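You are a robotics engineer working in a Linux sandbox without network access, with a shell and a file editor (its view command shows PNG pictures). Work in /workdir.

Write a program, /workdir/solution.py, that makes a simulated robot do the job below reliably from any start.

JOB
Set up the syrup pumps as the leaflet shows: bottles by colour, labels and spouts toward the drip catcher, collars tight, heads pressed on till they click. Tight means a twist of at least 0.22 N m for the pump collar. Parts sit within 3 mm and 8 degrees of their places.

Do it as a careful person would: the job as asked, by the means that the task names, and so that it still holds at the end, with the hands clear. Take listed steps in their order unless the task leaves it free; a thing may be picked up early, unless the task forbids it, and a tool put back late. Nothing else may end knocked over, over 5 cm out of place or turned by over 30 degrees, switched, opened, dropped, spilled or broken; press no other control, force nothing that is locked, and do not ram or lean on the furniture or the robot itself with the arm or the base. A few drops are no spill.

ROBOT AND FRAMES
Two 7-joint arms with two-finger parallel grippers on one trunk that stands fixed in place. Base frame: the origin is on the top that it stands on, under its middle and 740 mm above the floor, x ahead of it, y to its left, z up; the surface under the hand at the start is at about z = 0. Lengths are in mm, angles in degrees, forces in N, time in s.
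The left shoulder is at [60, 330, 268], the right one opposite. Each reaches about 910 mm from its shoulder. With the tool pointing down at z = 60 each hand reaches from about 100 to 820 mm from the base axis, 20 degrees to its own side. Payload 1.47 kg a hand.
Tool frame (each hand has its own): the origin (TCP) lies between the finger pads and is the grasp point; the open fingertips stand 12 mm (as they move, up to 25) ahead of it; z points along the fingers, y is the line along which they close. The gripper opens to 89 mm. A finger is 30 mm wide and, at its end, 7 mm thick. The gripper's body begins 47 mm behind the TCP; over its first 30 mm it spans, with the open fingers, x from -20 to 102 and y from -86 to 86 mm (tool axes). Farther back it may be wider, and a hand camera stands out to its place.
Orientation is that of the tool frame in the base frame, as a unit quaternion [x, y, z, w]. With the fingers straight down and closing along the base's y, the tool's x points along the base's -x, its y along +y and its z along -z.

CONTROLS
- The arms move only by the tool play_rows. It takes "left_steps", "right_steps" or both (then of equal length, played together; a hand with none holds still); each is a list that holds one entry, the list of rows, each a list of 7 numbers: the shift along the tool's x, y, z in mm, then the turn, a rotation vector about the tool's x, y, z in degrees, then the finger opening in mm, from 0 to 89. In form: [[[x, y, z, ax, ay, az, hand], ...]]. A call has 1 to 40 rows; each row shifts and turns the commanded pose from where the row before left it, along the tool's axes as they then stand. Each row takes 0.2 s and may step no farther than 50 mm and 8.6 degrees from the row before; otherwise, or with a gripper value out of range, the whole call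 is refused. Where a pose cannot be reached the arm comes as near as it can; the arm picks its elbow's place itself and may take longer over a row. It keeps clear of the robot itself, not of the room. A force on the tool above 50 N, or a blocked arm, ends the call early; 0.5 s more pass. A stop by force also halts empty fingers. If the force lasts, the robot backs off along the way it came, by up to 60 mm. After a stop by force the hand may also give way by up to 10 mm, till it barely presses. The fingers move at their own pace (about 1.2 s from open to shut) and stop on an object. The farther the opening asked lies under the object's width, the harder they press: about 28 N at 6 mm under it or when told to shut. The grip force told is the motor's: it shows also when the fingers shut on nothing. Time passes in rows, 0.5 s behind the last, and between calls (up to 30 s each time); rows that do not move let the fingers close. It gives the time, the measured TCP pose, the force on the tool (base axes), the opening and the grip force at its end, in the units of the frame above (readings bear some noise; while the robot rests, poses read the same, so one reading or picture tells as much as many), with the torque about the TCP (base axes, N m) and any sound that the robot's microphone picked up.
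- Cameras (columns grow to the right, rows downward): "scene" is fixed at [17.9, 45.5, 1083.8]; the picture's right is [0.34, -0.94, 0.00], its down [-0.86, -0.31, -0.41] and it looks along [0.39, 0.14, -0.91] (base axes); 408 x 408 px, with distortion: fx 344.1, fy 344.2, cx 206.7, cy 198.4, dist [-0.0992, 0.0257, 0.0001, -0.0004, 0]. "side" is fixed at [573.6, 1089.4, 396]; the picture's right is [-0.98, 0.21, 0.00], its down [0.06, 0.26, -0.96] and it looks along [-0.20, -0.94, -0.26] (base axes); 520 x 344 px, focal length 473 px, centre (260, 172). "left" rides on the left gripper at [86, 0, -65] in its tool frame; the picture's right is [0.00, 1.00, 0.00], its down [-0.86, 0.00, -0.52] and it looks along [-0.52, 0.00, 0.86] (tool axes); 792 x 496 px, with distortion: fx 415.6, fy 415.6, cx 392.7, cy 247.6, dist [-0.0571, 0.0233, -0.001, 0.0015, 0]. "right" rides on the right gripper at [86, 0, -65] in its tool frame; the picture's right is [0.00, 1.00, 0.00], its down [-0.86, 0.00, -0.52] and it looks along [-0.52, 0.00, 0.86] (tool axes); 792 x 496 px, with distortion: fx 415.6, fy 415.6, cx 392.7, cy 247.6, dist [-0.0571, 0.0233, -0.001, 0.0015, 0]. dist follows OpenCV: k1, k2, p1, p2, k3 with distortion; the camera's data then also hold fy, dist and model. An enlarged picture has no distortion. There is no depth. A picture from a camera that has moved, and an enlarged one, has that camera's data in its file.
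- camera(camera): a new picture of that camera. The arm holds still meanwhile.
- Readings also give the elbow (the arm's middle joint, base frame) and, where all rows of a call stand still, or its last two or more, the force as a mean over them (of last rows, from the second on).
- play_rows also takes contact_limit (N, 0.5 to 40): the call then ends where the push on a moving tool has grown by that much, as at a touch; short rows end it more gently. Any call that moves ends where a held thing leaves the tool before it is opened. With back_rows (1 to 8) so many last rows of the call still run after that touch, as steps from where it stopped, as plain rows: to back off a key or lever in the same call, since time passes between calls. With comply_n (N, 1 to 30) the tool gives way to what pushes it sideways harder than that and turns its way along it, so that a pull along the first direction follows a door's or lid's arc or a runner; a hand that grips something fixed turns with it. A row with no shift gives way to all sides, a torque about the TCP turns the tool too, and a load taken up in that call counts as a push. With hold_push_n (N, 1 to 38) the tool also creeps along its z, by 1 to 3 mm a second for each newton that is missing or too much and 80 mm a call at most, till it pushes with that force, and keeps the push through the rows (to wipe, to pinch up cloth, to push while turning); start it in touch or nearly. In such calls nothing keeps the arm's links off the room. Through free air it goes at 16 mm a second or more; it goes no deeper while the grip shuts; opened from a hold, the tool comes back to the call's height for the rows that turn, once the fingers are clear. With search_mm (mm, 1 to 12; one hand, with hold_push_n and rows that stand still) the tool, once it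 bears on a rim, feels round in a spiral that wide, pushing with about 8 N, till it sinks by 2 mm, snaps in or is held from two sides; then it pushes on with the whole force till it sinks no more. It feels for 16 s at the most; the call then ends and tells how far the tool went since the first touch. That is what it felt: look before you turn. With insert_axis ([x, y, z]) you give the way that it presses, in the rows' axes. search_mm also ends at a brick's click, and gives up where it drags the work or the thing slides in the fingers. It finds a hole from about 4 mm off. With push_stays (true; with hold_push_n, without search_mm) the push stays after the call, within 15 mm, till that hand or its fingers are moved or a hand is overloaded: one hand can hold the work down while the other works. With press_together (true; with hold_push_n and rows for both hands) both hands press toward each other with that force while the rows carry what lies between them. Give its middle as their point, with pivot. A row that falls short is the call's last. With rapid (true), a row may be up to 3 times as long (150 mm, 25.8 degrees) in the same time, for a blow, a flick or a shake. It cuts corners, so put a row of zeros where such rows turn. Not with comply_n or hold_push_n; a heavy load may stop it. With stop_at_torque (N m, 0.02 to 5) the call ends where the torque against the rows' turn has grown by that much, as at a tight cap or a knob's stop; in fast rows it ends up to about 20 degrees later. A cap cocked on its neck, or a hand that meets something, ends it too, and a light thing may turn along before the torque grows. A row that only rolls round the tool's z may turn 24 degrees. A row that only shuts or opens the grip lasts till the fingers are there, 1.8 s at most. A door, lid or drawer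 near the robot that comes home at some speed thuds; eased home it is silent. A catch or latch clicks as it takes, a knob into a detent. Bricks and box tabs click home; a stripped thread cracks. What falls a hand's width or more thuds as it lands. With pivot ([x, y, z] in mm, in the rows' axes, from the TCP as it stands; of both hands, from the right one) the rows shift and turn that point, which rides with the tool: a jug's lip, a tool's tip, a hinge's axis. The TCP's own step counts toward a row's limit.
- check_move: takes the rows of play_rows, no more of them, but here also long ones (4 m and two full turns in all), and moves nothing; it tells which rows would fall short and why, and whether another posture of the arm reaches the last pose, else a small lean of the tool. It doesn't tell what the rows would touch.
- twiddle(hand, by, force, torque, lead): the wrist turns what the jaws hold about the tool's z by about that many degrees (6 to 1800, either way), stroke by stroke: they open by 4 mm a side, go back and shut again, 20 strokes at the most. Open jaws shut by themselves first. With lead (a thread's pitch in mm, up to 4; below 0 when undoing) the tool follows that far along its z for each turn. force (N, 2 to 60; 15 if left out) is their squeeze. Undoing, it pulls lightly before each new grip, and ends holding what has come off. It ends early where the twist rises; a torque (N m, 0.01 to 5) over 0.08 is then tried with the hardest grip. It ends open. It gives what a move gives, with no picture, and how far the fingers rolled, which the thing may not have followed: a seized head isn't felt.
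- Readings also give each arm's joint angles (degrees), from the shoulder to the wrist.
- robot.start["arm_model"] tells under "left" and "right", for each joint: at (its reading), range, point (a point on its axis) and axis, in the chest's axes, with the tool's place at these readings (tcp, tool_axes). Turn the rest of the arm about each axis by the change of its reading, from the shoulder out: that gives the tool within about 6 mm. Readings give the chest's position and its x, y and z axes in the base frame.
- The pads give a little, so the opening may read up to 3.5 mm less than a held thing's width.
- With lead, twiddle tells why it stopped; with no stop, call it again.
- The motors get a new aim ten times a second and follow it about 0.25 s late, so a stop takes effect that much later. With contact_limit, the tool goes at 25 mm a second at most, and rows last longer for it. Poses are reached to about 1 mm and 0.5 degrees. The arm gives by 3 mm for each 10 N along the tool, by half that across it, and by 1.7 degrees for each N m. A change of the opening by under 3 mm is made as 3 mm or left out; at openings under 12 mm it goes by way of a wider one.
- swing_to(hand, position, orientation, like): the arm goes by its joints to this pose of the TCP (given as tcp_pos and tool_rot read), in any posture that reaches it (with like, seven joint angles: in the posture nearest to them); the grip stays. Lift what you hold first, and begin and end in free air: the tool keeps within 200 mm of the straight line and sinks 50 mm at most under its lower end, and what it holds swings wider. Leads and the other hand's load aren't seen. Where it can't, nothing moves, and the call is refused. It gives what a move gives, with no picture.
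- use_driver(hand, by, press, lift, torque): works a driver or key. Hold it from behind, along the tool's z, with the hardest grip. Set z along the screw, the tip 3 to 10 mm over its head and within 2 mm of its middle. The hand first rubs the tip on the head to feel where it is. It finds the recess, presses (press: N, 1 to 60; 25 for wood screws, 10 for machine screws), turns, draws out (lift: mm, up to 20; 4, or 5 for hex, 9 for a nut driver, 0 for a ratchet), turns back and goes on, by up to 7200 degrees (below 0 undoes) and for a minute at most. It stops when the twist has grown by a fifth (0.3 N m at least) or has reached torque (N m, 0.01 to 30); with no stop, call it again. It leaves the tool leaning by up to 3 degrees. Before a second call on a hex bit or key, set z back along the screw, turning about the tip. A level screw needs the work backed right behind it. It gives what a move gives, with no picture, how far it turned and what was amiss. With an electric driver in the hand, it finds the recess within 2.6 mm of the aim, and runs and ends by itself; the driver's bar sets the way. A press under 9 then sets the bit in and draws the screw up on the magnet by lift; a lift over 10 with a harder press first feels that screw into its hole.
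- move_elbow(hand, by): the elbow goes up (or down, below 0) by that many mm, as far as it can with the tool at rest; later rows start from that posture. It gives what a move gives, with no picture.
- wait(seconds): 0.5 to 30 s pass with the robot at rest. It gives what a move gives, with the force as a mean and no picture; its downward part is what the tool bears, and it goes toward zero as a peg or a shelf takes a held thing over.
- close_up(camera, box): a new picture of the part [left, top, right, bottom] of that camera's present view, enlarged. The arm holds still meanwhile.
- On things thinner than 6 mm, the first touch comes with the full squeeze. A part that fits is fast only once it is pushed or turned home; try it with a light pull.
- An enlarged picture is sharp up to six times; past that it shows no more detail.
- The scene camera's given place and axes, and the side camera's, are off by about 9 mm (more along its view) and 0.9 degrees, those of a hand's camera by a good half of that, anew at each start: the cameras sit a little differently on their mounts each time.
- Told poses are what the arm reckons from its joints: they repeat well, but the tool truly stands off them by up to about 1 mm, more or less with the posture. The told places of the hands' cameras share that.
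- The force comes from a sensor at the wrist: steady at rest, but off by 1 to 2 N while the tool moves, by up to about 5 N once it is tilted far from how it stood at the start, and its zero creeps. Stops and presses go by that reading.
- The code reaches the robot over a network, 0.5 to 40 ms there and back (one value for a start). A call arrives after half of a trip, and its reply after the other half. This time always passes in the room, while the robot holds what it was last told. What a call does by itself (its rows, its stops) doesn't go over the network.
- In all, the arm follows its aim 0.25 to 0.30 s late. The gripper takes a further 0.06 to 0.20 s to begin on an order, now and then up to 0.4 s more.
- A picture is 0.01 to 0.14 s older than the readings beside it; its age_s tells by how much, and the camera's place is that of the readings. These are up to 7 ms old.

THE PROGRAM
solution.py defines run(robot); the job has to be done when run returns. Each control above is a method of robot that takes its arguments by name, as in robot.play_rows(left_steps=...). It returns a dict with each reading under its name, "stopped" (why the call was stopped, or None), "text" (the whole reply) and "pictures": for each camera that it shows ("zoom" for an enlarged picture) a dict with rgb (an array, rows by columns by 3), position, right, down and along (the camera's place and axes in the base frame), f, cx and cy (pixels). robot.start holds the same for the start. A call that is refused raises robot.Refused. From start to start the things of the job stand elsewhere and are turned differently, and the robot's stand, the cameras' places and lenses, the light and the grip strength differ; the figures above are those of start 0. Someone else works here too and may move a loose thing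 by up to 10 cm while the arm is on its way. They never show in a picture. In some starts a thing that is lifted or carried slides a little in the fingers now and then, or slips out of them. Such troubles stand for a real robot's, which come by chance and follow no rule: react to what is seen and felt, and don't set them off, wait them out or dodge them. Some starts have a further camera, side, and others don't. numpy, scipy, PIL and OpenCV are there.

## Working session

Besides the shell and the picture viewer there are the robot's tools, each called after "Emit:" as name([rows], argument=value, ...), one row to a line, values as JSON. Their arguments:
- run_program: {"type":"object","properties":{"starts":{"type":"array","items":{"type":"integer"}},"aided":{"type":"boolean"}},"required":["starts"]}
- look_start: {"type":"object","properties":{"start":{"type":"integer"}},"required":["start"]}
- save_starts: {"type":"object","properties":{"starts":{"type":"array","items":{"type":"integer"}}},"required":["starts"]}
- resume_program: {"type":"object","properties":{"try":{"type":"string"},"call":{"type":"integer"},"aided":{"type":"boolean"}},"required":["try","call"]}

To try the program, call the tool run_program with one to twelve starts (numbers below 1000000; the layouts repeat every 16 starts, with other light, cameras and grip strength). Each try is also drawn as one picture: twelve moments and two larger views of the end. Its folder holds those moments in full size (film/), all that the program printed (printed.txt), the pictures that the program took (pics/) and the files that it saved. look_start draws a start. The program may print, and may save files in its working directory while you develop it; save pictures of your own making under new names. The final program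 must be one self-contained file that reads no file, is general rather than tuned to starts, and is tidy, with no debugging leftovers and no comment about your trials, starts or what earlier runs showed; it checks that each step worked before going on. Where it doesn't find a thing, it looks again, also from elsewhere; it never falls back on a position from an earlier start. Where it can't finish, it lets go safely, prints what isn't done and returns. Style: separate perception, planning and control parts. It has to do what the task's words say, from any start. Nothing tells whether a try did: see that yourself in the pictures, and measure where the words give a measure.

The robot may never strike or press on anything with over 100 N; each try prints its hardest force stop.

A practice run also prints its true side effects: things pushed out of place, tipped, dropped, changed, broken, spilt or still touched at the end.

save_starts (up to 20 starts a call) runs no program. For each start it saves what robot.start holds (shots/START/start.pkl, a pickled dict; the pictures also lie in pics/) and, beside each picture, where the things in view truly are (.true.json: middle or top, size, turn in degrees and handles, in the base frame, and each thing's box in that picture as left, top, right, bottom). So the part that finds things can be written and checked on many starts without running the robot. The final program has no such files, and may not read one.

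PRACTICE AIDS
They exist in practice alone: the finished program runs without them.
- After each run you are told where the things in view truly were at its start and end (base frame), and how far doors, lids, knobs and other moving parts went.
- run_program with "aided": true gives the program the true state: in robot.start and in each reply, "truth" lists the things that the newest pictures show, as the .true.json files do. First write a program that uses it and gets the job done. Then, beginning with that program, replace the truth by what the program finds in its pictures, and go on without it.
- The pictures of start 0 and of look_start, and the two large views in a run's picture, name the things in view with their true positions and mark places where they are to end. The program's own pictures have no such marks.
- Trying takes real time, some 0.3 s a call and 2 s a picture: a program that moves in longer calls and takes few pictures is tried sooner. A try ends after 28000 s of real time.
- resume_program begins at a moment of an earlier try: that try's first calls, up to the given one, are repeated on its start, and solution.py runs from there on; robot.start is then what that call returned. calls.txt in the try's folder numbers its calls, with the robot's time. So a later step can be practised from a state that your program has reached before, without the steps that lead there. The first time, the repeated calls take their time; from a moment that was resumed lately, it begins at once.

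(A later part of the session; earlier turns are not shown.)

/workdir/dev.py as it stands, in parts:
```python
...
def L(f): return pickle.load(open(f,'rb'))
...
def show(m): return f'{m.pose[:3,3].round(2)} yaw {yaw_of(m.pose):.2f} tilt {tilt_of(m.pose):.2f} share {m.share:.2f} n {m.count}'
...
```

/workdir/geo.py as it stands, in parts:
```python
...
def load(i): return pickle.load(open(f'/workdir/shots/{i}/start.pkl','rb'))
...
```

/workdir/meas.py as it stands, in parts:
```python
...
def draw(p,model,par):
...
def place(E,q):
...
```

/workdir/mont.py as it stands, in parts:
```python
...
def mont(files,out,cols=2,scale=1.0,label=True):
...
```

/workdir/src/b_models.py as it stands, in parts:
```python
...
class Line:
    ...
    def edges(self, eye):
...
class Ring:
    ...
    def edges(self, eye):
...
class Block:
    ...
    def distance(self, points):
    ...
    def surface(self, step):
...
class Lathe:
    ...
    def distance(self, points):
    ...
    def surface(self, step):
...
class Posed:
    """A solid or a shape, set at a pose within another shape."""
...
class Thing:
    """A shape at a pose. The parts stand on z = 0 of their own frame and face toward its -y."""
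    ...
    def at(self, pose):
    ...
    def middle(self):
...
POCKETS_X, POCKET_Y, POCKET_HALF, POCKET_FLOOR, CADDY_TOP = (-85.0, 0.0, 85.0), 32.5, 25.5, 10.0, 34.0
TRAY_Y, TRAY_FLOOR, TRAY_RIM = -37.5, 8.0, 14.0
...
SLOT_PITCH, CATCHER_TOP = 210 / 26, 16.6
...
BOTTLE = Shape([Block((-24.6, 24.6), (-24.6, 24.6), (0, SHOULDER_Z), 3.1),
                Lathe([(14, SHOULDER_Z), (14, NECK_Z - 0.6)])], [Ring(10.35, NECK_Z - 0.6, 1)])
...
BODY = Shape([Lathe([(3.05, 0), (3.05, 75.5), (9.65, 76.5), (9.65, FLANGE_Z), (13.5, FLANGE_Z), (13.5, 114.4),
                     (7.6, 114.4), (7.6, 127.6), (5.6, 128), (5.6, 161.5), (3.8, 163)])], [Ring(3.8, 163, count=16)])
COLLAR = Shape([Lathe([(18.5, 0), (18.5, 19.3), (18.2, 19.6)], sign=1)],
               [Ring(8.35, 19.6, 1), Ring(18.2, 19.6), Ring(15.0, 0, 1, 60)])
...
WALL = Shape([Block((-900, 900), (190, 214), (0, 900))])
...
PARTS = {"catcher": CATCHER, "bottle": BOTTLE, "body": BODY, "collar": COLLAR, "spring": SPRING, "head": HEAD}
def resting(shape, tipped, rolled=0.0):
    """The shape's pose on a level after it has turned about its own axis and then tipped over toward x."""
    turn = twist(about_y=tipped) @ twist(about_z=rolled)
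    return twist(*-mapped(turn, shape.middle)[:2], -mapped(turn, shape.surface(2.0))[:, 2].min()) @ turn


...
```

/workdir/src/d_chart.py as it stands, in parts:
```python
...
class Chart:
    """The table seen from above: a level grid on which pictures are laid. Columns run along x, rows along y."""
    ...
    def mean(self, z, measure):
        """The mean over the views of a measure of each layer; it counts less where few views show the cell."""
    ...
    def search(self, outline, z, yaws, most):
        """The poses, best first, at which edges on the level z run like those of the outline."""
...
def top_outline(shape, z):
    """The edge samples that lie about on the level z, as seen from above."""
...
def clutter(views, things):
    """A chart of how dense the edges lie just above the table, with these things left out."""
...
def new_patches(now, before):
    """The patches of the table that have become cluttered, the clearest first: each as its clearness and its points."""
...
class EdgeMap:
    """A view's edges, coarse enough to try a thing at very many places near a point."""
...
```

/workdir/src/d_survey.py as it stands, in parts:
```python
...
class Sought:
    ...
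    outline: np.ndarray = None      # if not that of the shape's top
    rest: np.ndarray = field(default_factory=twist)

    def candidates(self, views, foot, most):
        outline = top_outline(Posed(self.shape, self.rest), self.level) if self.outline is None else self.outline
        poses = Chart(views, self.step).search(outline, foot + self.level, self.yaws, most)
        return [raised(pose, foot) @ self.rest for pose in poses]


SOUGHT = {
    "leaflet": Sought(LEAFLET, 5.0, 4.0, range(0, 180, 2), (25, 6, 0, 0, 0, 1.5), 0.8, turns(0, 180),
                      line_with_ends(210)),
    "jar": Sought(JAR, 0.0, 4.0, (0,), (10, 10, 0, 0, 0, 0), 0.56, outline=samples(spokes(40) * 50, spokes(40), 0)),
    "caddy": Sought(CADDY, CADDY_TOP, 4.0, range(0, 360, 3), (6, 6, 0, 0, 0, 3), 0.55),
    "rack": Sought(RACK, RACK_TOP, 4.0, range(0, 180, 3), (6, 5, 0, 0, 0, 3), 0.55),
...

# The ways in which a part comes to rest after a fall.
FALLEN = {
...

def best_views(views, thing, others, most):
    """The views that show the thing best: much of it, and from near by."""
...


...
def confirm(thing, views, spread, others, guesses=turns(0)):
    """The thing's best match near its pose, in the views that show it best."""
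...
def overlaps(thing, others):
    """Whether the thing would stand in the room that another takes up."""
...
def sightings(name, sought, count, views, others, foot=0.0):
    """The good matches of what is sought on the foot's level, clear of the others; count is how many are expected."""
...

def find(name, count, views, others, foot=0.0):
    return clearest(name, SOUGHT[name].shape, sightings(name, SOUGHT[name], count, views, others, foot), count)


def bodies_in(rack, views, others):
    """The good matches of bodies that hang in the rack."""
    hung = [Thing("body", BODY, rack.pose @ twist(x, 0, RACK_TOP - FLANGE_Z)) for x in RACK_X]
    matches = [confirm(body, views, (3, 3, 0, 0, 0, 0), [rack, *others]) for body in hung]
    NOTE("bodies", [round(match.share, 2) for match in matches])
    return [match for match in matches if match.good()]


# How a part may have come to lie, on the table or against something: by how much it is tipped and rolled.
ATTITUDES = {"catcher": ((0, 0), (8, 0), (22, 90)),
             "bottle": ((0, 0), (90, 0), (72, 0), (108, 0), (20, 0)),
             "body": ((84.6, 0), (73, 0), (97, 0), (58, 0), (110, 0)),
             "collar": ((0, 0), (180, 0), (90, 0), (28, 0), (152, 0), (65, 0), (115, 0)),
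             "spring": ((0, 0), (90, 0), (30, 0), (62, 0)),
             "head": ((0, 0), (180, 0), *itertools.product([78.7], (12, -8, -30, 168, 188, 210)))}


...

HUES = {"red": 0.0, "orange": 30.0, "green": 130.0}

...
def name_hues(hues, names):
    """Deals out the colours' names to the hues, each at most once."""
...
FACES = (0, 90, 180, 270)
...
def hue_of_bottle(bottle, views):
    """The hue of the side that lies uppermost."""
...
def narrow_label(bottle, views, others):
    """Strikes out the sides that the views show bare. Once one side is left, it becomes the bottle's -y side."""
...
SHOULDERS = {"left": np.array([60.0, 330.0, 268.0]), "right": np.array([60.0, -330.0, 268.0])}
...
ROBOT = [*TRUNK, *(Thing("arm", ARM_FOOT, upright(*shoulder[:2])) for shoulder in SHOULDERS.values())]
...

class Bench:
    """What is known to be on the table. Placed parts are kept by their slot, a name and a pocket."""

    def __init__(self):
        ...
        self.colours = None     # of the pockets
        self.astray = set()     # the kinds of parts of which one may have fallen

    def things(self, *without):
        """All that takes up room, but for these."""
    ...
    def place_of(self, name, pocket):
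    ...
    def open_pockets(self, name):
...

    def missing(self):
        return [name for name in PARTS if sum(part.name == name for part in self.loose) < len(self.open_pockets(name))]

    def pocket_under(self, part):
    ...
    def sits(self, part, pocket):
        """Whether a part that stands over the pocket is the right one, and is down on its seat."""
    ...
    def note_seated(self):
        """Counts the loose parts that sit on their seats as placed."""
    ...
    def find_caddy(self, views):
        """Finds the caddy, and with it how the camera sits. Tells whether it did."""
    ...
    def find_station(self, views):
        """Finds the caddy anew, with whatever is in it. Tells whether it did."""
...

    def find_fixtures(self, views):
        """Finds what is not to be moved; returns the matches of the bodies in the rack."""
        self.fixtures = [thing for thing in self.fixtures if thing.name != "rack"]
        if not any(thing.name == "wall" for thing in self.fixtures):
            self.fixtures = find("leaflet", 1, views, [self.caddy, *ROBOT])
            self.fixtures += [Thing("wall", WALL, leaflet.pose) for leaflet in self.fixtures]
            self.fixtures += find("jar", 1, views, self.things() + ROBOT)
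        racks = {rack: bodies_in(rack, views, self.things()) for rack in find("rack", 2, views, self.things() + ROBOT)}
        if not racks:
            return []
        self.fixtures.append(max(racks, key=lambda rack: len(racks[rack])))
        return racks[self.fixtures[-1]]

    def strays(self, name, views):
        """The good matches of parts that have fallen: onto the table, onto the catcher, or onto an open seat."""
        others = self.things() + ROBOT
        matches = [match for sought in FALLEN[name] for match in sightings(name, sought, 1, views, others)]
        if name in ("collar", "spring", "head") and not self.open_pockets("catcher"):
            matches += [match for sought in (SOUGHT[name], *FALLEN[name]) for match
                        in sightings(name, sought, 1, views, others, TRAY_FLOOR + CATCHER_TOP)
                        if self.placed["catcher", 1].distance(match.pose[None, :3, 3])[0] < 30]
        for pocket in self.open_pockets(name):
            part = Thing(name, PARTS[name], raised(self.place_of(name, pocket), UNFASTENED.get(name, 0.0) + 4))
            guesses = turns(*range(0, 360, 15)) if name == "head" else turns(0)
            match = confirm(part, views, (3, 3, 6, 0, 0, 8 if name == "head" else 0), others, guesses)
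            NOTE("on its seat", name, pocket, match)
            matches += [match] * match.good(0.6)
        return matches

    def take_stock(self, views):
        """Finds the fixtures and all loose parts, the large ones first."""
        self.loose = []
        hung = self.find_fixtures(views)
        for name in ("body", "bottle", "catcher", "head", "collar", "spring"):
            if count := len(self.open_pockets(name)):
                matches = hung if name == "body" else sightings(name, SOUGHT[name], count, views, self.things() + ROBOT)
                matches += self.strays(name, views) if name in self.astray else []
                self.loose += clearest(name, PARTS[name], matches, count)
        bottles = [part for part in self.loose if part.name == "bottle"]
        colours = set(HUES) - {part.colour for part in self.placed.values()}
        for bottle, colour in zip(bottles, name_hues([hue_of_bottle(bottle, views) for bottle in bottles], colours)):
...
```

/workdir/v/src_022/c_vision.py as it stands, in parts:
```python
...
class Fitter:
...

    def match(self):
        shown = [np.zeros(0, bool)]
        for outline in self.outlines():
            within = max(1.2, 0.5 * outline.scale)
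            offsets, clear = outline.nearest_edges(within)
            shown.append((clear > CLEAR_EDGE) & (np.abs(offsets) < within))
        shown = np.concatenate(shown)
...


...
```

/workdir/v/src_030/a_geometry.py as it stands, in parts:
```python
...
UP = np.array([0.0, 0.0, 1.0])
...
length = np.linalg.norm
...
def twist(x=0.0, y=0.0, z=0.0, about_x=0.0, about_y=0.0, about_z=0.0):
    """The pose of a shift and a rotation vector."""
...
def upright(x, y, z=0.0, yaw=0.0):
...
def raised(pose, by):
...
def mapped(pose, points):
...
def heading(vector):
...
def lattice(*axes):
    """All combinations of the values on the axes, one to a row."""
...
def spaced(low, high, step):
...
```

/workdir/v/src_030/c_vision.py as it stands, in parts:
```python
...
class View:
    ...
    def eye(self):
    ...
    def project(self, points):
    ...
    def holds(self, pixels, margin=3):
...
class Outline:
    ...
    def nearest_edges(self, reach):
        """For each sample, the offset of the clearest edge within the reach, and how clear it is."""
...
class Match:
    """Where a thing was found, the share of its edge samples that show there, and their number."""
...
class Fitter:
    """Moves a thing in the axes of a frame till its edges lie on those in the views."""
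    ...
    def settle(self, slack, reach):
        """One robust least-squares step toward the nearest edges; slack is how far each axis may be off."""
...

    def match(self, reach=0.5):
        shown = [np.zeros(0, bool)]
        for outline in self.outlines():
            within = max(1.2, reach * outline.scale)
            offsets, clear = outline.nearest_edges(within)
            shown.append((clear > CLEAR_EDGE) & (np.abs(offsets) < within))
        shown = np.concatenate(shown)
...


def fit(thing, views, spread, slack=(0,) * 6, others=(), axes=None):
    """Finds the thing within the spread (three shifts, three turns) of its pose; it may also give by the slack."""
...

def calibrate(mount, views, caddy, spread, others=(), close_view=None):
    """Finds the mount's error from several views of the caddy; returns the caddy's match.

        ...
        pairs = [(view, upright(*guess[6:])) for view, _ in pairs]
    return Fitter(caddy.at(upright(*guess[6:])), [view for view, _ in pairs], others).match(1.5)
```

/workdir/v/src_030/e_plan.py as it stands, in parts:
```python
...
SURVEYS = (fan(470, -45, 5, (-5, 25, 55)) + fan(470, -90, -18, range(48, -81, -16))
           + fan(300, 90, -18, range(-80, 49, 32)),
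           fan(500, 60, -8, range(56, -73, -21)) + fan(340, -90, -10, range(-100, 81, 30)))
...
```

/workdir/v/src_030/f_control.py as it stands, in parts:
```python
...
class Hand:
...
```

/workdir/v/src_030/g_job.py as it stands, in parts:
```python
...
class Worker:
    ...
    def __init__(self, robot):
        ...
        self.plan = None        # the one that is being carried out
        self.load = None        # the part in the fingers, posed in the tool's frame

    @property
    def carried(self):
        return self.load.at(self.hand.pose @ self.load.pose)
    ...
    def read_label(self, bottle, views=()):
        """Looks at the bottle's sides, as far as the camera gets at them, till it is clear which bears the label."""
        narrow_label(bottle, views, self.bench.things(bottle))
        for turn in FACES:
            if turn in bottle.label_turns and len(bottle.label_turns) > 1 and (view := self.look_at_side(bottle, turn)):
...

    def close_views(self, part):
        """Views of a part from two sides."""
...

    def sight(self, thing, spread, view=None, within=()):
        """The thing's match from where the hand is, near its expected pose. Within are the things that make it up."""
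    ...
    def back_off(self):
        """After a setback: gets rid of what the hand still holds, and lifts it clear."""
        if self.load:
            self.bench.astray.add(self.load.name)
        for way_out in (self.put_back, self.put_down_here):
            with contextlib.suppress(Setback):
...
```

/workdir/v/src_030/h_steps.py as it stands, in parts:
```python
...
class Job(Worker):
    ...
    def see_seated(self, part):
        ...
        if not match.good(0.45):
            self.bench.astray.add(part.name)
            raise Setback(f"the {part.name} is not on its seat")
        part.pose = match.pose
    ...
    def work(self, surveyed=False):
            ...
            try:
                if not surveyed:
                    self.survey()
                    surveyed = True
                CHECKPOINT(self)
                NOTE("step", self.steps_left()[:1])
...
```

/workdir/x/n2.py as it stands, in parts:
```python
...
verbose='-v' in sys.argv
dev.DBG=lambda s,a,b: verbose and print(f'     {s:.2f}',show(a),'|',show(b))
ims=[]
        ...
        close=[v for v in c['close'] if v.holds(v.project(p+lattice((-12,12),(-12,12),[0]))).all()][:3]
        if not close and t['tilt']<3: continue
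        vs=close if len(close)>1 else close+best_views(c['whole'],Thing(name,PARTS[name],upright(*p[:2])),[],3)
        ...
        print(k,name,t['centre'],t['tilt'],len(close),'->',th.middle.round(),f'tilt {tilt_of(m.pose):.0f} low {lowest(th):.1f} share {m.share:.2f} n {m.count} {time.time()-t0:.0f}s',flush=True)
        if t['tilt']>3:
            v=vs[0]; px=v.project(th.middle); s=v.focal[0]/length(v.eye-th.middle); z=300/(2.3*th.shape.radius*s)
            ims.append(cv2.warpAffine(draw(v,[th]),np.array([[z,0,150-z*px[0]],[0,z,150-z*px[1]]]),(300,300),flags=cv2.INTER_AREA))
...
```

```bash
cd /workdir; python3 -c "
from dev import *
ims=L('v/n2_7.pkl')+L('v/n2_9.pkl'); mont(ims,'v/m.png',6,1.)"; sed -n 1,60p x/s0.py; python3 -c "
from dev import *
print([t for t in L('runs/030_start7/v349.pkl')['truth']])"
```

```text
"samples of sightings from run logs: (kind, what, view, thing)"
import sys; sys.path.insert(0,'/workdir')
from dev import *
import re
MOUNTS=L('/workdir/v/mounts.pkl')
SH=dict(caddy=CADDY,catcher=CATCHER,bottle=BOTTLE,body=BODY,collar=COLLAR,spring=SPRING,head=HEAD)
def sightings(name,runs):
    for run in runs:
        d=RUN(run)
        for l in open(d+'/log.txt'):
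            m=re.match(r'\s*v(\d+) (sight|in hand) (\w+) \[\[([^\]]*)\] yaw (\S+) tilt (\S+) share (\S+)',l)
            if m and m[3]==name and float(m[7])>.4:
                p=L(f'{d}/v{int(m[1]):03d}.pkl'); v=V(f'{d}/v{int(m[1]):03d}.pkl',Mount(MOUNTS[run]) if run in MOUNTS else None); v.raw=p; v.tag=(run[1],int(m[1]))
                pose=upright(*map(float,m[4].split()),float(m[5]))
                yield m[2],v,pose
R26=[(26,s) for s in (16,17,18,26)]
def score(thing,v,others=()):
    o=Outline(v,thing,others)
    if not len(o): return 0
    off,cl=o.nearest_edges(max(1.5,.6*o.scale))
    return np.mean(np.minimum(cl/.5,1)*np.exp(-(off/o.scale/.25)**2))
def settle(thing,v,slack,reaches=(1.,.6,.4),axes=None):
    f=Fitter(thing,[v],(),axes)
    for r in reaches: f.settle(np.array(slack,float),r)
    return thing.at(f.pose(f.change))
def tune(make,p,steps,data,rounds=3):
    "data: [view, pose, slack]"
    def ev(p,keep=False):
        sh=make(*p); s=[]
        for d in data:
            t=settle(Thing('t',sh,d[1]),d[0],d[2],(.8,.4)); s.append(score(t,d[0]))
            if keep: d[1]=t.pose
        return np.mean(s)
    p=list(p); best=ev(p,True); print(p,best,flush=True)
    for r in range(rounds):
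        for i,st in enumerate(steps):
            if not st: continue
            for sg in (1,-1):
                moved=False
                while True:
                    q=list(p); q[i]=round(q[i]+sg*st/2**r,3); s=ev(q)
                    if s>best+1e-4: p,best,moved=q,ev(q,True),True
                    else: break
                if moved: break
        print(p,round(best,3),flush=True)
    return p
[{'name': 'syrup caddy', 'centre': [380.0, 199.0, 17.0], 'size': [260.0, 145.0, 34.0], 'yaw': -119.0, 'tilt': 0, 'foot_top_z': [0.0, 34.0]}, {'name': 'drip catcher', 'centre': [359.0, -91.0, 9.0], 'size': [220.0, 50.0, 17.0], 'yaw': -127.0, 'tilt': 0, 'foot_top_z': [0.0, 17.0]}, {'name': 'syrup bottle', 'centre': [565.0, 414.0, 64.0], 'size': [50.0, 50.0, 128.0], 'yaw': 42.0, 'tilt': 0, 'foot_top_z': [0.0, 128.0]}, {'name': 'pump body', 'centre': [751.0, 353.0, 99.0], 'size': [27.0, 27.0, 163.0], 'yaw': -139.0, 'tilt': 0, 'foot_top_z': [17.0, 180.0]}, {'name': 'pump spring', 'centre': [379.0, 523.0, 11.0], 'size': [21.0, 21.0, 24.0], 'yaw': 24.0, 'tilt': 90, 'foot_top_z': [-4.0, 26.0]}, {'name': 'syrup bottle', 'centre': [497.0, 124.0, 64.0], 'size': [50.0, 50.0, 128.0], 'yaw': 58.0, 'tilt': 0, 'foot_top_z': [0.0, 128.0]}, {'name': 'pump body', 'centre': [702.0, 310.0, 99.0], 'size': [27.0, 27.0, 163.0], 'yaw': -139.0, 'tilt': 0, 'foot_top_z': [17.0, 180.0]}, {'name': 'pump spring', 'centre': [596.0, 212.0, 12.0], 'size': [21.0, 21.0, 24.0], 'yaw': -100.0, 'tilt': 0, 'foot_top_z': [0.0, 24.0]}, {'name': 'syrup bottle', 'centre': [462.0, 422.0, 64.0], 'size': [50.0, 50.0, 128.0], 'yaw': 51.0, 'tilt': 0, 'foot_top_z': [0.0, 128.0]}, {'name': 'pump body', 'centre': [285.0, 370.0, 11.0], 'size': [27.0, 27.0, 163.0], 'yaw': 171.0, 'tilt': 85, 'foot_top_z': [-12.0, 33.0]},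 {'name': 'pump spring', 'centre': [570.0, 328.0, 11.0], 'size': [21.0, 21.0, 24.0], 'yaw': 107.0, 'tilt': 90, 'foot_top_z': [-3.0, 25.0]}, {'name': 'pump collar', 'centre': [108.0, 149.0, 10.0], 'size': [37.0, 37.0, 20.0], 'yaw': -60.0, 'tilt': 0, 'foot_top_z': [0.0, 20.0]}, {'name': 'pump collar', 'centre': [239.0, 64.0, 10.0], 'size': [37.0, 37.0, 20.0], 'yaw': 128.0, 'tilt': 180, 'foot_top_z': [0.0, 20.0]}, {'name': 'pump collar', 'centre': [111.0, 64.0, 10.0], 'size': [37.0, 37.0, 20.0], 'yaw': 178.0, 'tilt': 0, 'foot_top_z': [0.0, 20.0]}, {'name': 'pump head', 'centre': [311.0, 2.0, 14.0], 'size': [32.0, 72.0, 28.0], 'yaw': -140.0, 'tilt': 0, 'foot_top_z': [0.0, 28.0]}, {'name': 'pump head', 'centre': [268.0, 55.0, 10.0], 'size': [32.0, 72.0, 28.0], 'yaw': 125.0, 'tilt': 79, 'foot_top_z': [-15.0, 36.0]}]
```

View /workdir/v/m.png

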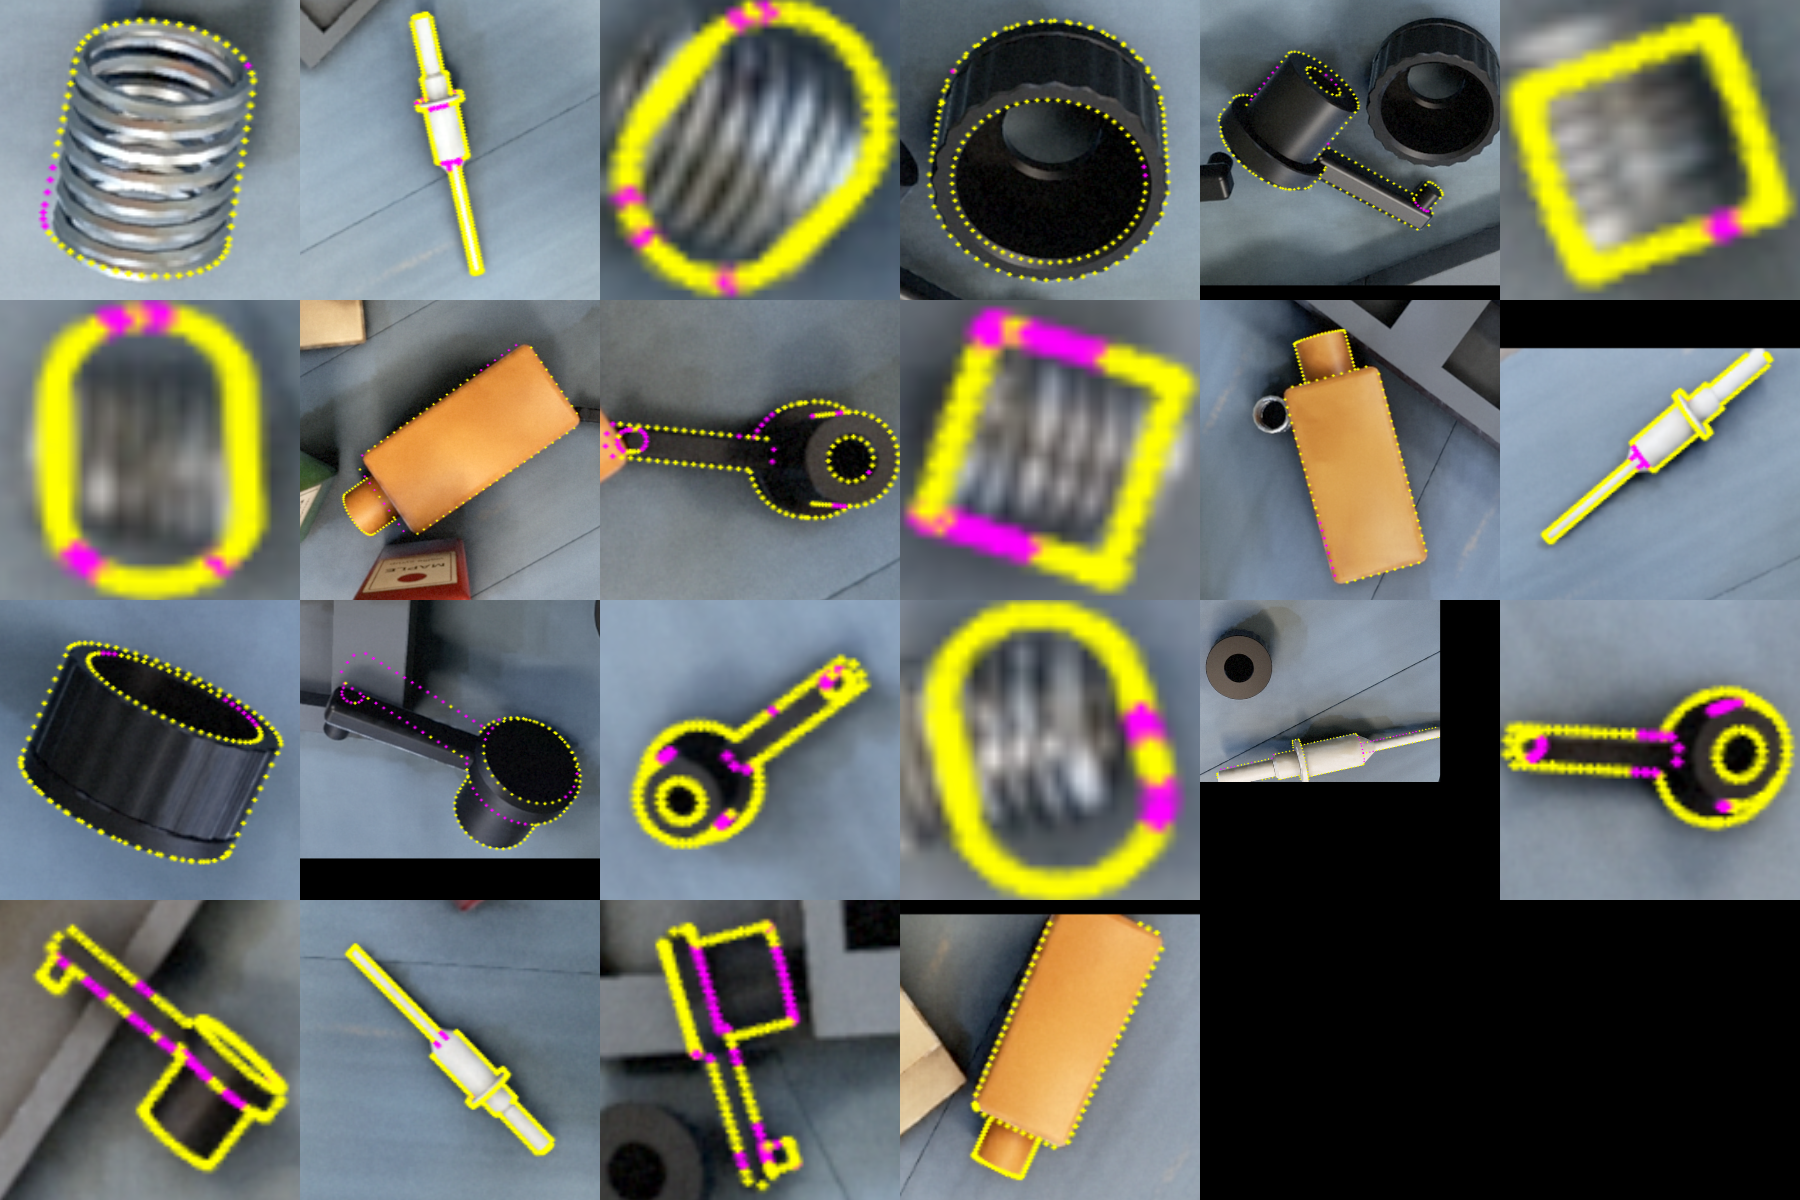

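```bash
cd /workdir; python3 - <<'E'
p='src/c_vision.py'; s=open(p).read()
s=s.replace('''    def match(self, reach=0.5):''','''    def match(self):''').replace("within = max(1.2, reach * outline.scale)\n            offsets, clear = outline.nearest_edges(within)\n            shown","within = max(1.2, 0.5 * outline.scale)\n            offsets, clear = outline.nearest_edges(within)\n            shown")
s=s.replace('return Fitter(caddy.at(upright(*guess[6:])), [view for view, _ in pairs], others).match(1.5)','return loose_match(caddy.at(upright(*guess[6:])), [view for view, _ in pairs], others)')
s=s.replace('''def calibrate(mount''','''def loose_match(thing, views, others):
    """The thing's match at its pose, where each view may be off by as much as the arm errs."""
    matches = []
    for view in views:
        fitter = Fitter(thing, [view], others, twist(*thing.middle))
        for reach in (1.4, 0.8, 0.5):
            fitter.settle(np.array([1, 1, 1, 0.2, 0.2, 0.2]), reach)
        matches.append(fitter.match())
    count = sum(match.count for match in matches)
    return Match(thing.pose, sum(match.share * match.count for match in matches) / max(count, 1), count)


def calibrate(mount''')
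open(p,'w').write(s)
p='src/b_models.py'; s=open(p).read()
s=s.replace('''    return twist(*-mapped(turn, shape.middle)[:2], -mapped(turn, shape.surface(2.0))[:, 2].min()) @ turn''','''    sunk = mapped(turn, shape.surface(2.0))[:, 2].min() if tipped else 0.0
    return twist(*-mapped(turn, shape.middle)[:2], -sunk) @ turn''')
open(p,'w').write(s)
p='src/d_survey.py'; s=open(p).read()
a=s.index('# How a part may have come to lie'); b=s.index('HUES = {"red"')
s=s[:a]+'''# By how much a part is tipped and rolled when it rests on a level, and when it leans on something.
RESTING = {"catcher": [(0, 0)], "bottle": [(0, 0), (90, 0)], "body": [(84.6, 0)],
           "collar": [(0, 0), (90, 0), (180, 0)], "spring": [(0, 0), (90, 0)],
           "head": [(0, 0), (78.7, 12), (78.7, 168), (180, 0)]}
LEANING = {"catcher": [(8, 0), (22, 90)], "bottle": [(20, 0), (72, 0), (108, 0)],
           "body": [(0, 0), (58, 0), (73, 0), (97, 0), (110, 0)],
           "collar": [(28, 0), (65, 0), (115, 0), (152, 0)], "spring": [],
           "head": [(78.7, 90 + side * by) for side in (-1, 1) for by in (90, 104, 118, 135)]}


def recognise(name, feet, views, others):
    """The best match of a part that lies in any way with its middle over one of the points that the feet give."""
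    shape, centre, guesses = PARTS[name], feet.mean(0), []
    maps = [EdgeMap(view, centre) for view in views]
    for attitude in RESTING[name] + LEANING[name]:
        tries, rest = [], resting(shape, *attitude)
        for yaw in spaced(0, 360, np.degrees(5 / shape.radius))[1:]:
            thing = Thing(name, shape, upright(*centre, yaw) @ rest)
            scores, count = map(sum, zip(*(edges.scores(thing, feet - centre) for edges in maps)))
            tries.append((scores.max() / (count + 20), attitude, upright(*feet[scores.argmax()], yaw) @ rest))
        guesses += sorted(tries, key=lambda found: -found[0])[:3]
    matches, rise = [], min(np.ptp(feet[:, 2]), 3.0)
    for _, attitude, pose in sorted(guesses, key=lambda found: -found[0])[:9]:
        thing = Thing(name, shape, pose)
        for spread, doubt in (((3, 3, rise, 0, 0, 230 / shape.radius), 0.05 * (attitude in LEANING[name])),
                              ((1.5, 1.5, 2.5, 9, 9, 3), 0.06)):
            thing = thing.at(fit(thing, views, spread, others=others, axes=twist(*thing.middle)).pose)
            match = loose_match(thing, views, others)
            matches.append(replace(match, share=match.share - doubt))
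            DBG(_, attitude, match)
    return max(matches, key=lambda match: match.share)


'''+s[b:]
open(p,'w').write(s)
p='x/n2.py'; s=open(p).read()
s=s.replace("dev.DBG=lambda s,a,b: verbose and print(f'     {s:.2f}',show(a),'|',show(b))","dev.DBG=lambda s,a,b: verbose and print(f'     {s:.2f}',a,show(b))")
s=s.replace("        if t['tilt']>3:\n","""        if '-w' in sys.argv: print('      wrong:',*[f"{o}{(w:=recognise(o,feet,vs,[c['caddy']])).share:.2f}/{w.count}" for o in ('collar','spring','head') if o!=name],flush=True)
        if t['tilt']>3:\n""").replace("if not close and t['tilt']<3: continue","if t['tilt']<3 and (not close or '-w' in sys.argv and t['centre'][0]%3): continue")
open(p,'w').write(s)
E
export OMP_NUM_THREADS=1 OPENBLAS_NUM_THREADS=1; (python3 x/n2.py 7 0 21 22 -w > v/a.txt 2>&1 &); timeout 575 python3 x/n2.py 9 11 3 16 -w > v/b.txt 2>&1; cat v/a.txt v/b.txt | paste - - | sed 's/  */ /g'
```

```text
7 spring [379.0, 523.0, 11.0] 90 2 -> [378. 522. 10.] tilt 90 low 0.0 share 0.93 n 138 2s	 wrong: collar0.42/315 head0.25/324
7 body [285.0, 370.0, 11.0] 85 0 -> [284. 370. 10.] tilt 85 low -0.0 share 0.87 n 712 25s	 wrong: collar0.52/462 spring0.67/207 head0.45/529
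7 spring [570.0, 328.0, 11.0] 90 0 -> [567. 320. 12.] tilt 0 low 2.0 share 0.68 n 195 3s	 wrong: collar0.53/393 head0.45/314
7 collar [108.0, 149.0, 10.0] 0 2 -> [107. 148. 10.] tilt 0 low 0.0 share 0.97 n 296 6s	 wrong: spring0.46/138 head0.23/293
7 collar [239.0, 64.0, 10.0] 180 2 -> [238. 64. 10.] tilt 180 low -0.0 share 0.88 n 305 7s	 wrong: spring0.54/138 head0.75/324
7 collar [111.0, 64.0, 10.0] 0 2 -> [110. 63. 10.] tilt 0 low 0.0 share 0.95 n 296 7s	 wrong: spring0.43/138 head0.26/231
7 head [268.0, 55.0, 10.0] 79 2 -> [268. 54. 11.] tilt 79 low 0.0 share 0.76 n 324 16s	 wrong: collar0.38/301 spring0.50/138
0 spring [375.0, 53.0, 11.0] 90 0 -> [377. 47. 10.] tilt 90 low 0.0 share 0.68 n 207 3s	 wrong: collar0.45/459 head0.36/397
0 spring [162.0, 50.0, 11.0] 90 0 -> [162. 48. 12.] tilt 0 low 2.0 share 0.64 n 207 3s	 wrong: collar0.56/460 head0.37/497
0 bottle [456.0, 442.0, 25.0] 90 2 -> [456. 441. 33.] tilt 99 low 2.8 share 0.69 n 208 11s	 wrong: collar0.48/311 spring0.31/138 head0.31/350
0 collar [261.0, 515.0, 10.0] 0 2 -> [261. 514. 10.] tilt 0 low -0.0 share 0.87 n 296 6s	 wrong: spring0.46/138 head0.24/271
0 head [357.0, 394.0, 14.0] 180 3 -> [358. 393. 14.] tilt 180 low -0.0 share 0.60 n 455 22s	 wrong: collar0.36/437 spring0.46/207
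21 spring [239.0, 231.0, 11.0] 90 0 -> [239. 230. 10.] tilt 90 low -0.0 share 0.67 n 207 3s	 wrong: collar0.36/458 head0.34/460
9 bottle [411.0, 208.0, 25.0] 90 2 -> [410. 207. 26.] tilt 86 low -2.6 share 0.71 n 222 11s	 wrong: collar0.37/309 spring0.31/137 head0.30/338
9 body [287.0, 522.0, 11.0] 85 0 -> [287. 522. 10.] tilt 85 low 0.0 share 0.91 n 675 25s	 wrong: collar0.55/459 spring0.59/207 head0.39/524
9 collar [186.0, 0.0, 19.0] 90 2 -> [186. -1. 18.] tilt 90 low -0.0 share 0.85 n 301 6s	 wrong: spring0.60/138 head0.33/326
9 head [305.0, 9.0, 16.0] 79 1 -> [305. 9. 11.] tilt 79 low -0.0 share 0.70 n 561 33s	 wrong: collar0.38/567 spring0.72/276
9 head [132.0, 99.0, 14.0] 180 0 -> [132. 97. 14.] tilt 180 low -0.0 share 0.66 n 469 24s	 wrong: collar0.58/508 spring0.68/207
11 spring [181.0, 103.0, 11.0] 90 0 -> [182. 93. 10.] tilt 90 low -0.0 share 0.64 n 207 3s	 wrong: collar0.46/453 head0.37/363
11 body [315.0, 458.0, 11.0] 85 1 -> [314. 459. 10.] tilt 85 low 0.0 share 0.87 n 878 33s	 wrong: collar0.50/589 spring0.61/274 head0.36/692
11 collar [600.0, 188.0, 10.0] 0 2 -> [599. 189. 10.] tilt 0 low 0.0 share 0.92 n 296 7s	 wrong: spring0.49/138 head0.22/328
11 collar [393.0, 424.0, 10.0] 0 2 -> [393. 425. 10.] tilt 0 low 0.0 share 0.94 n 296 6s	 wrong: spring0.49/138 head0.26/327
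11 head [280.0, 8.0, 14.0] 180 0 -> [279. 8. 14.] tilt 180 low 0.0 share 0.66 n 489 21s	 wrong: collar0.49/452 spring0.59/207
11 head [378.0, 170.0, 16.0] 79 0 -> [379. 170. 11.] tilt 79 low -0.0 share 0.72 n 410 19s	 wrong: collar0.42/491 spring0.80/207
3 spring [264.0, -7.0, 12.0] 0 2 -> [265. -6. 12.] tilt 0 low 2.0 share 0.96 n 138 2s	 wrong: collar0.29/294 head0.25/262
3 body [242.0, 417.0, 11.0] 85 0 -> [242. 418. 10.] tilt 85 low -0.0 share 0.93 n 684 21s	 wrong: collar0.58/462 spring0.77/207 head0.44/482
3 spring [420.0, 434.0, 12.0] 0 2 -> [420. 435. 12.] tilt 0 low 2.0 share 0.95 n 138 2s	 wrong: collar0.35/315 head0.21/271
3 head [233.0, 106.0, 19.0] 79 0 -> [233. 107. 11.] tilt 79 low 0.0 share 0.53 n 537 19s	 wrong: collar0.45/444 spring0.69/206
16 bottle [480.0, 390.0, 25.0] 90 0 -> [480. 390. 24.] tilt 90 low -0.0 share 0.82 n 436 13s	
```

```bash
cd /workdir; export OMP_NUM_THREADS=1; cat > x/n3.py <<'E'
import sys; sys.path.insert(0,'/workdir/x')
from ds import *
ims=[]
for k,p,ax in (('0',(456,442),50),('9',(411,208),-95)):
    c=case(k); vs=[v for v in c['close'] if v.holds(v.project(np.array([*p,25.])+lattice((-12,12),(-12,12),[0]))).all()][:3]
    t=Thing('bottle',BOTTLE,upright(*p,0,ax)@resting(BOTTLE,90)); m=fit(t,vs,(3,3,0,0,0,3),axes=twist(*t.middle)); t=t.at(m.pose); print(show(m),show(loose_match(t,vs,[])),t.middle)
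    ims+=[draw(v,[t]) for v in vs]
mont(ims,'v/m.png',4,.6)
E
python3 x/n3.py
```

```text
[414.3 392.   23.7] yaw 43.95 tilt 90.00 share 0.52 n 216 [414.3 392.   23.7] yaw 43.95 tilt 90.00 share 0.67 n 216 [455.8 441.   23.7]
[415.1 271.4  23.7] yaw -68.68 tilt 90.00 share 0.58 n 218 [415.1 271.4  23.7] yaw -68.68 tilt 90.00 share 0.64 n 218 [410.2 207.4  23.7]
```

View /workdir/v/m.png

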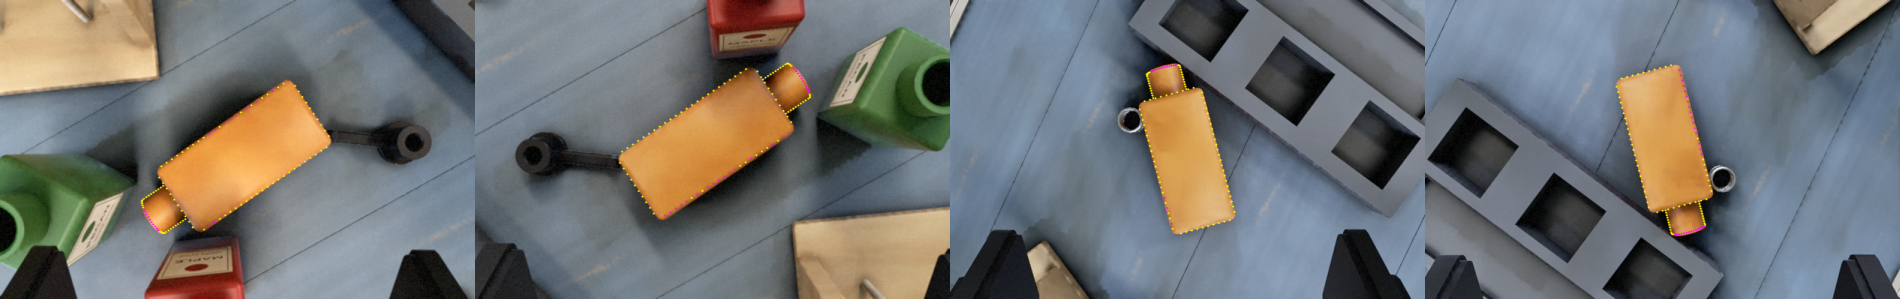

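```bash
cd /workdir; python3 - <<'E'
p='src/b_models.py'; s=open(p).read()
s=s.replace('''    sunk = mapped(turn, shape.surface(2.0))[:, 2].min() if tipped else 0.0
''','''    sunk = shape.distance(-1e6 * turn[2:3, :3])[0] - 1e6 if tipped else 0.0
''')
open(p,'w').write(s)

p='src/d_survey.py'; s=open(p).read()
s=s.replace('''    rest: np.ndarray = field(default_factory=twist)

    def candidates(self, views, foot, most):
        outline = top_outline(Posed(self.shape, self.rest), self.level) if self.outline is None else self.outline
        poses = Chart(views, self.step).search(outline, foot + self.level, self.yaws, most)
        return [raised(pose, foot) @ self.rest for pose in poses]
''','''
    def candidates(self, views, foot, most):
        outline = top_outline(self.shape, self.level) if self.outline is None else self.outline
        poses = Chart(views, self.step).search(outline, foot + self.level, self.yaws, most)
        return [raised(pose, foot) for pose in poses]
''')
a=s.index('# The ways in which a part comes to rest after a fall.'); b=s.index('def best_views')
s=s[:a].rstrip('\n')+'\n\n\n'+s[b:]
a=s.index('def sightings('); b=s.index('def bodies_in')
s=s[:a]+'''def find(name, count, views, others, foot=0.0):
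    """Up to so many things of a kind that stand on the foot's level, clear of the others; the clearest first."""
    sought, good, tried = SOUGHT[name], [], 0
    for pose in sought.candidates(views, foot, 24):
        thing = Thing(name, sought.shape, pose)
        if not overlaps(thing, others):
            match, tried = confirm(thing, views, sought.spread, others, sought.guesses), tried + 1
            if match.good(sought.share) and not overlaps(thing.at(match.pose), others):
                good.append(match)
        if tried >= count + 2 and len(good) >= count:
            break
    NOTE(name, tried, good)
    found = []
    for match in sorted(good, key=lambda match: -match.share):
        if len(found) < count and not overlaps(thing := Thing(name, sought.shape, match.pose), found):
            found.append(thing)
    return found


'''+s[b:]
s=s.replace('''    """The good matches of bodies that hang in the rack."""''','''    """The bodies that hang in the rack."""''').replace("    return [match for match in matches if match.good()]\n","    return [Thing(\"body\", BODY, match.pose) for match in matches if match.good()]\n")
s=s.replace('''            match = loose_match(thing, views, others)
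            matches.append(replace(match, share=match.share - doubt))
            DBG(_, attitude, match)
    return max(matches, key=lambda match: match.share)
''','''            if not doubt or min(other.distance(thing.points).min() for other in others) < 6:
                match = loose_match(thing, views, others)
                matches.append(replace(match, share=match.share - doubt))
    return max(matches, key=lambda match: match.share * (match.count > 50), default=Match(np.eye(4), 0.0, 0))
''')
s=s.replace('''

def recognise(''','''# The share of its edge samples from which on a part is taken to be recognised.
TELLING = {"catcher": 0.6, "bottle": 0.6, "body": 0.68, "collar": 0.7, "spring": 0.76, "head": 0.52}


def recognise(''')
s=s.replace('''        self.astray = set()     # the kinds of parts of which one may have fallen
''','''        self.clutter = None     # of the table at first, without the things
''')
a=s.index('    def find_fixtures(self'); 
s=s[:a]+'''    def find_fixtures(self, views):
        """Finds what is not to be moved, and the bodies in the rack."""
        self.fixtures = [thing for thing in self.fixtures if thing.name != "rack"]
        self.loose = [part for part in self.loose if not (part.name == "body" and part.standing)]
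        if not any(thing.name == "wall" for thing in self.fixtures):
            self.fixtures = find("leaflet", 1, views, [self.caddy, *ROBOT])
            self.fixtures += [Thing("wall", WALL, leaflet.pose) for leaflet in self.fixtures]
            self.fixtures += find("jar", 1, views, self.things() + ROBOT)
        racks = {rack: bodies_in(rack, views, self.things()) for rack in find("rack", 2, views, self.things() + ROBOT)}
        if racks:
            self.fixtures.append(max(racks, key=lambda rack: len(racks[rack])))
            self.loose += racks[self.fixtures[-1]][:self.lacking("body")]

    def add(self, part):
        self.loose.append(replace(part, label_turns=FACES) if part.name == "bottle" else part)

    def find_standing(self, views):
        """Finds the missing parts that stand on the table, the large ones first."""
        for name in ("bottle", "catcher", "head", "collar", "spring"):
            for part in find(name, self.lacking(name), views, self.things() + ROBOT) if self.lacking(name) else ():
                self.add(part)

    def check_loose(self, views):
        """Forgets the loose parts that the views do not show where they were."""
        for part in list(self.loose):
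            match = confirm(part, views, (2, 2, 0, 0, 0, 2), self.things() + ROBOT)
            if match.good(0.55):
                part.pose = match.pose
            else:
                NOTE("gone", part, match)
                self.loose.remove(part)

    def forget_near(self, tool):
        self.loose = [part for part in self.loose if length(part.middle[:2] - tool[:2, 3]) > 90]

    def clutter_in(self, views):
        return clutter(views, [thing for thing in self.things() + ROBOT if thing.name != "wall"])

    def hiding_places(self, views, near):
        """Where a missing part may be, the likely places first.

        Each is given by the points over which the part may rest, and by how sure it is that something new is there.
        """
        patches = [(np.c_[points, np.zeros(len(points))], clearness > 0.3)
                   for clearness, points in new_patches(self.clutter_in(views), self.clutter)[:5]]
        places = [(feet_around(points), sure) for points, sure in patches]
        name = next(name for name in PARTS if self.open_pockets(name))
        levels = (TRAY_FLOOR, TRAY_RIM, CADDY_TOP) if name == "catcher" else (TRAY_FLOOR + CATCHER_TOP, CADDY_TOP)
        seats = [mapped(self.place_of(name, pocket), lattice(*[spaced(-6, 6, 2)] * 2, spaced(0, 28, 2)))
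                 for pocket in self.open_pockets(name)]
        tops = [mapped(self.caddy.pose, lattice(x + spaced(-45, 45, 3), spaced(-70, 70, 3), levels)) for x in POCKETS_X]
        station = [(feet, False) for group in (seats, tops) if self.lacking(name)
                   for feet in sorted(group, key=lambda feet: length(feet.mean(0)[:2] - near[:2, 3]))]
        return [place for place in places if place[1]] + station + [place for place in places if not place[1]]

    def examine(self, feet, sure, views):
        """Adds the missing part that the views show over the feet; tells whether there was one."""
        matches = {name: recognise(name, feet, views, self.things() + ROBOT) for name in self.missing()}
        NOTE("examined", feet.mean(0), sure, len(views), list(matches.items()))
        name = max(matches, key=lambda name: matches[name].share - TELLING[name])
        part = Thing(name, PARTS[name], matches[name].pose)
        if found := matches[name].good(TELLING[name] - 0.15 * sure) and not overlaps(part, self.loose):
            self.add(part)
        return found

    def name_bottles(self, views):
        bottles = [part for part in self.loose if part.name == "bottle"]
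        colours = set(HUES) - {part.colour for part in self.placed.values()}
        for bottle, colour in zip(bottles, name_hues([hue_of_bottle(bottle, views) for bottle in bottles], colours)):
            bottle.colour = colour
        NOTE("stock", self.loose, self.fixtures)
'''
s=s.replace('''    def missing(self):
        return [name for name in PARTS if sum(part.name == name for part in self.loose) < len(self.open_pockets(name))]
''','''    def lacking(self, name):
        """How many parts of a kind are not accounted for."""
        return len(self.open_pockets(name)) - sum(part.name == name for part in self.loose)

    def missing(self):
        return [name for name in PARTS if self.lacking(name) > 0]
''')
s=s.replace('''class Bench:
''','''def feet_around(points):
    """The points over which the middle of a part may be if it shows, perhaps only in part, as this patch."""
    reach = min(length(points - points.mean(0), axis=1).max() + 8, 46)
    feet = lattice(*[spaced(-reach, reach, 2)] * 2, [0])
    return points.mean(0) + feet[length(feet, axis=1) < reach]


class Bench:
''')
open(p,'w').write(s)

p='src/g_job.py'; s=open(p).read()
a=s.index('    def close_views(self'); b=s.index('    def sight(self')
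s=s[:a]+'''    def close_views(self, feet, size):
        """Views from three sides of what rests over the feet and reaches so far from its middle."""
        centre = feet.mean(0) + UP * min(size / 2, 30)
        inward, extent = heading(SHOULDERS["left"] - centre), np.ptp(feet[:, :2], axis=0).max() / 2 + size
        views = (self.look_at(centre[None], inward + turn, 230 + size, margin=max(extent, 55.0)) for turn in (-95, 0, 95))
        return [view for view in views if view]

    def seek(self, views, near):
        """Looks closely wherever a missing part may have come to rest, till none is missing."""
        bench, searched = self.bench, []
        while bench.missing() and len(searched) < 12:
            fresh = [(feet, sure) for feet, sure in bench.hiding_places(views, near)
                     if all(length(feet.mean(0) - centre) > 12 for centre in searched)]
            for feet, sure in fresh:
                searched.append(feet.mean(0))
                close = self.close_views(feet, max(PARTS[name].radius for name in bench.missing()))
                far = best_views(views, Thing("spot", COLLAR, upright(*searched[-1])), bench.things(), 3)
                if bench.examine(feet, sure, close if len(close) > 1 else close + far):
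                    break
            else:
                return

    def look_over_table(self):
        """Yields ever more views of the table: one round of them, then another from elsewhere."""
        views = []
        self.use("left")
        for poses in SURVEYS:
            self.hand.asked = 89.0
            views += [self.hand.look() for tool in poses if self.reach(tool)]
            if views:
                yield views

    def sort_stock(self, views):
        """Reads the bottles' colours and labels, and notes which parts are in their slots."""
        self.bench.name_bottles(views)
        for bottle in [part for part in self.bench.loose if part.name == "bottle" and part.standing]:
            self.read_label(bottle, views)
        self.bench.note_seated()

    def first_survey(self):
        """Finds all things, and how the camera sits."""
        for views in self.look_over_table():
            self.bench = bench = Bench()
            if bench.find_caddy(views):
                bench.find_fixtures(views)
                bench.find_standing(views)
                if not bench.missing():
                    break
        if not self.bench.caddy:
            raise Setback("the caddy does not show")
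        self.read_tags(views + self.calibrate(self.hand.fingers_in(views)))
        bench.clutter = bench.clutter_in(views)
        self.sort_stock(views)

    def survey_again(self, near):
        """Finds what has moved or fallen, beginning near where something went wrong."""
        bench, found = self.bench, False
        for views in self.look_over_table():
            if found := bench.find_station(views):
                bench.check_loose(views)
                bench.find_fixtures(views)
                self.seek(views, near)
                bench.find_standing(views)
                if not bench.missing():
                    break
        if not found:
            raise Setback("the caddy does not show")
        self.sort_stock(views)

'''+s[b:]
s=s.replace('''        if self.load:
            self.bench.astray.add(self.load.name)
        for way_out''','''        for way_out''').replace('''        self.load = None
        with contextlib.suppress(Setback):
            self.hand.rise(self.hand.aim[2, 3] + 130)''','''        self.load = None
        self.bench.forget_near(self.hand.pose)
        with contextlib.suppress(Setback):
            self.hand.rise(max(self.hand.aim[2, 3] + 130, 260))''')
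s=s.replace('''        narrow_label(bottle, views, self.bench.things(bottle))
        for turn in FACES:''','''        if len(bottle.label_turns) > 1:
            narrow_label(bottle, views, self.bench.things(bottle))
        for turn in FACES:''')
open(p,'w').write(s)

p='src/h_steps.py'; s=open(p).read()
s=s.replace('''            self.bench.astray.add(part.name)
''','')
s=s.replace('''                if not surveyed:
                    self.survey()
                    surveyed = True
''','''                if self.bench.clutter is None:
                    self.first_survey()
                elif not surveyed:
                    self.survey_again(self.mishaps[-1])
                surveyed = True
''')
open(p,'w').write(s)
E
grep -n "astray\|FALLEN\b\|FALLEN\[\|sightings\|clearest\|take_stock\|\.survey(" src/*.py | grep -v "slots_astray\|astray :=\|(astray" ; sed -n 30,92p src/a_geometry.py | grep -A3 "def spaced\|def apart\|def lattice\|def upright"
```

```text
src/c_vision.py:162:        """For each sample, the offset of the clearest edge within the reach, and how clear it is."""
src/d_chart.py:80:    """The patches of the table that have become cluttered, the clearest first: each as its clearness and its points."""
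src/d_survey.py:72:        return fit(thing.at(match.pose @ twist(x=astray * SLOT_PITCH)), views, np.minimum(spread, 1), others=others)
src/d_survey.py:91:    """Up to so many things of a kind that stand on the foot's level, clear of the others; the clearest first."""
src/e_plan.py:418:    lying = [sought.rest for sought in FALLEN[part.name] if not part.standing and tilt_of(sought.rest) < 135]
src/h_steps.py:280:            astray = tool[:2, 3] - hand.pose[:2, 3]
src/h_steps.py:281:            hand.follow([twist(*0.7 * astray, -2.5 if hand.force[2] < 20 else -1.3) @ hand.aim])
def upright(x, y, z=0.0, yaw=0.0):
    return twist(x, y, z, about_z=yaw)


--
def apart(first, second):
    """The level distance between two poses."""
    return length(first[:2, 3] - second[:2, 3])

--
def lattice(*axes):
    """All combinations of the values on the axes, one to a row."""
    return np.stack(np.meshgrid(*axes, indexing="ij"), -1).reshape(-1, len(axes)).astype(float)

--
def spaced(low, high, step):
    return np.linspace(low, high, int(np.ceil(abs(high - low) / step)) + 1)
```

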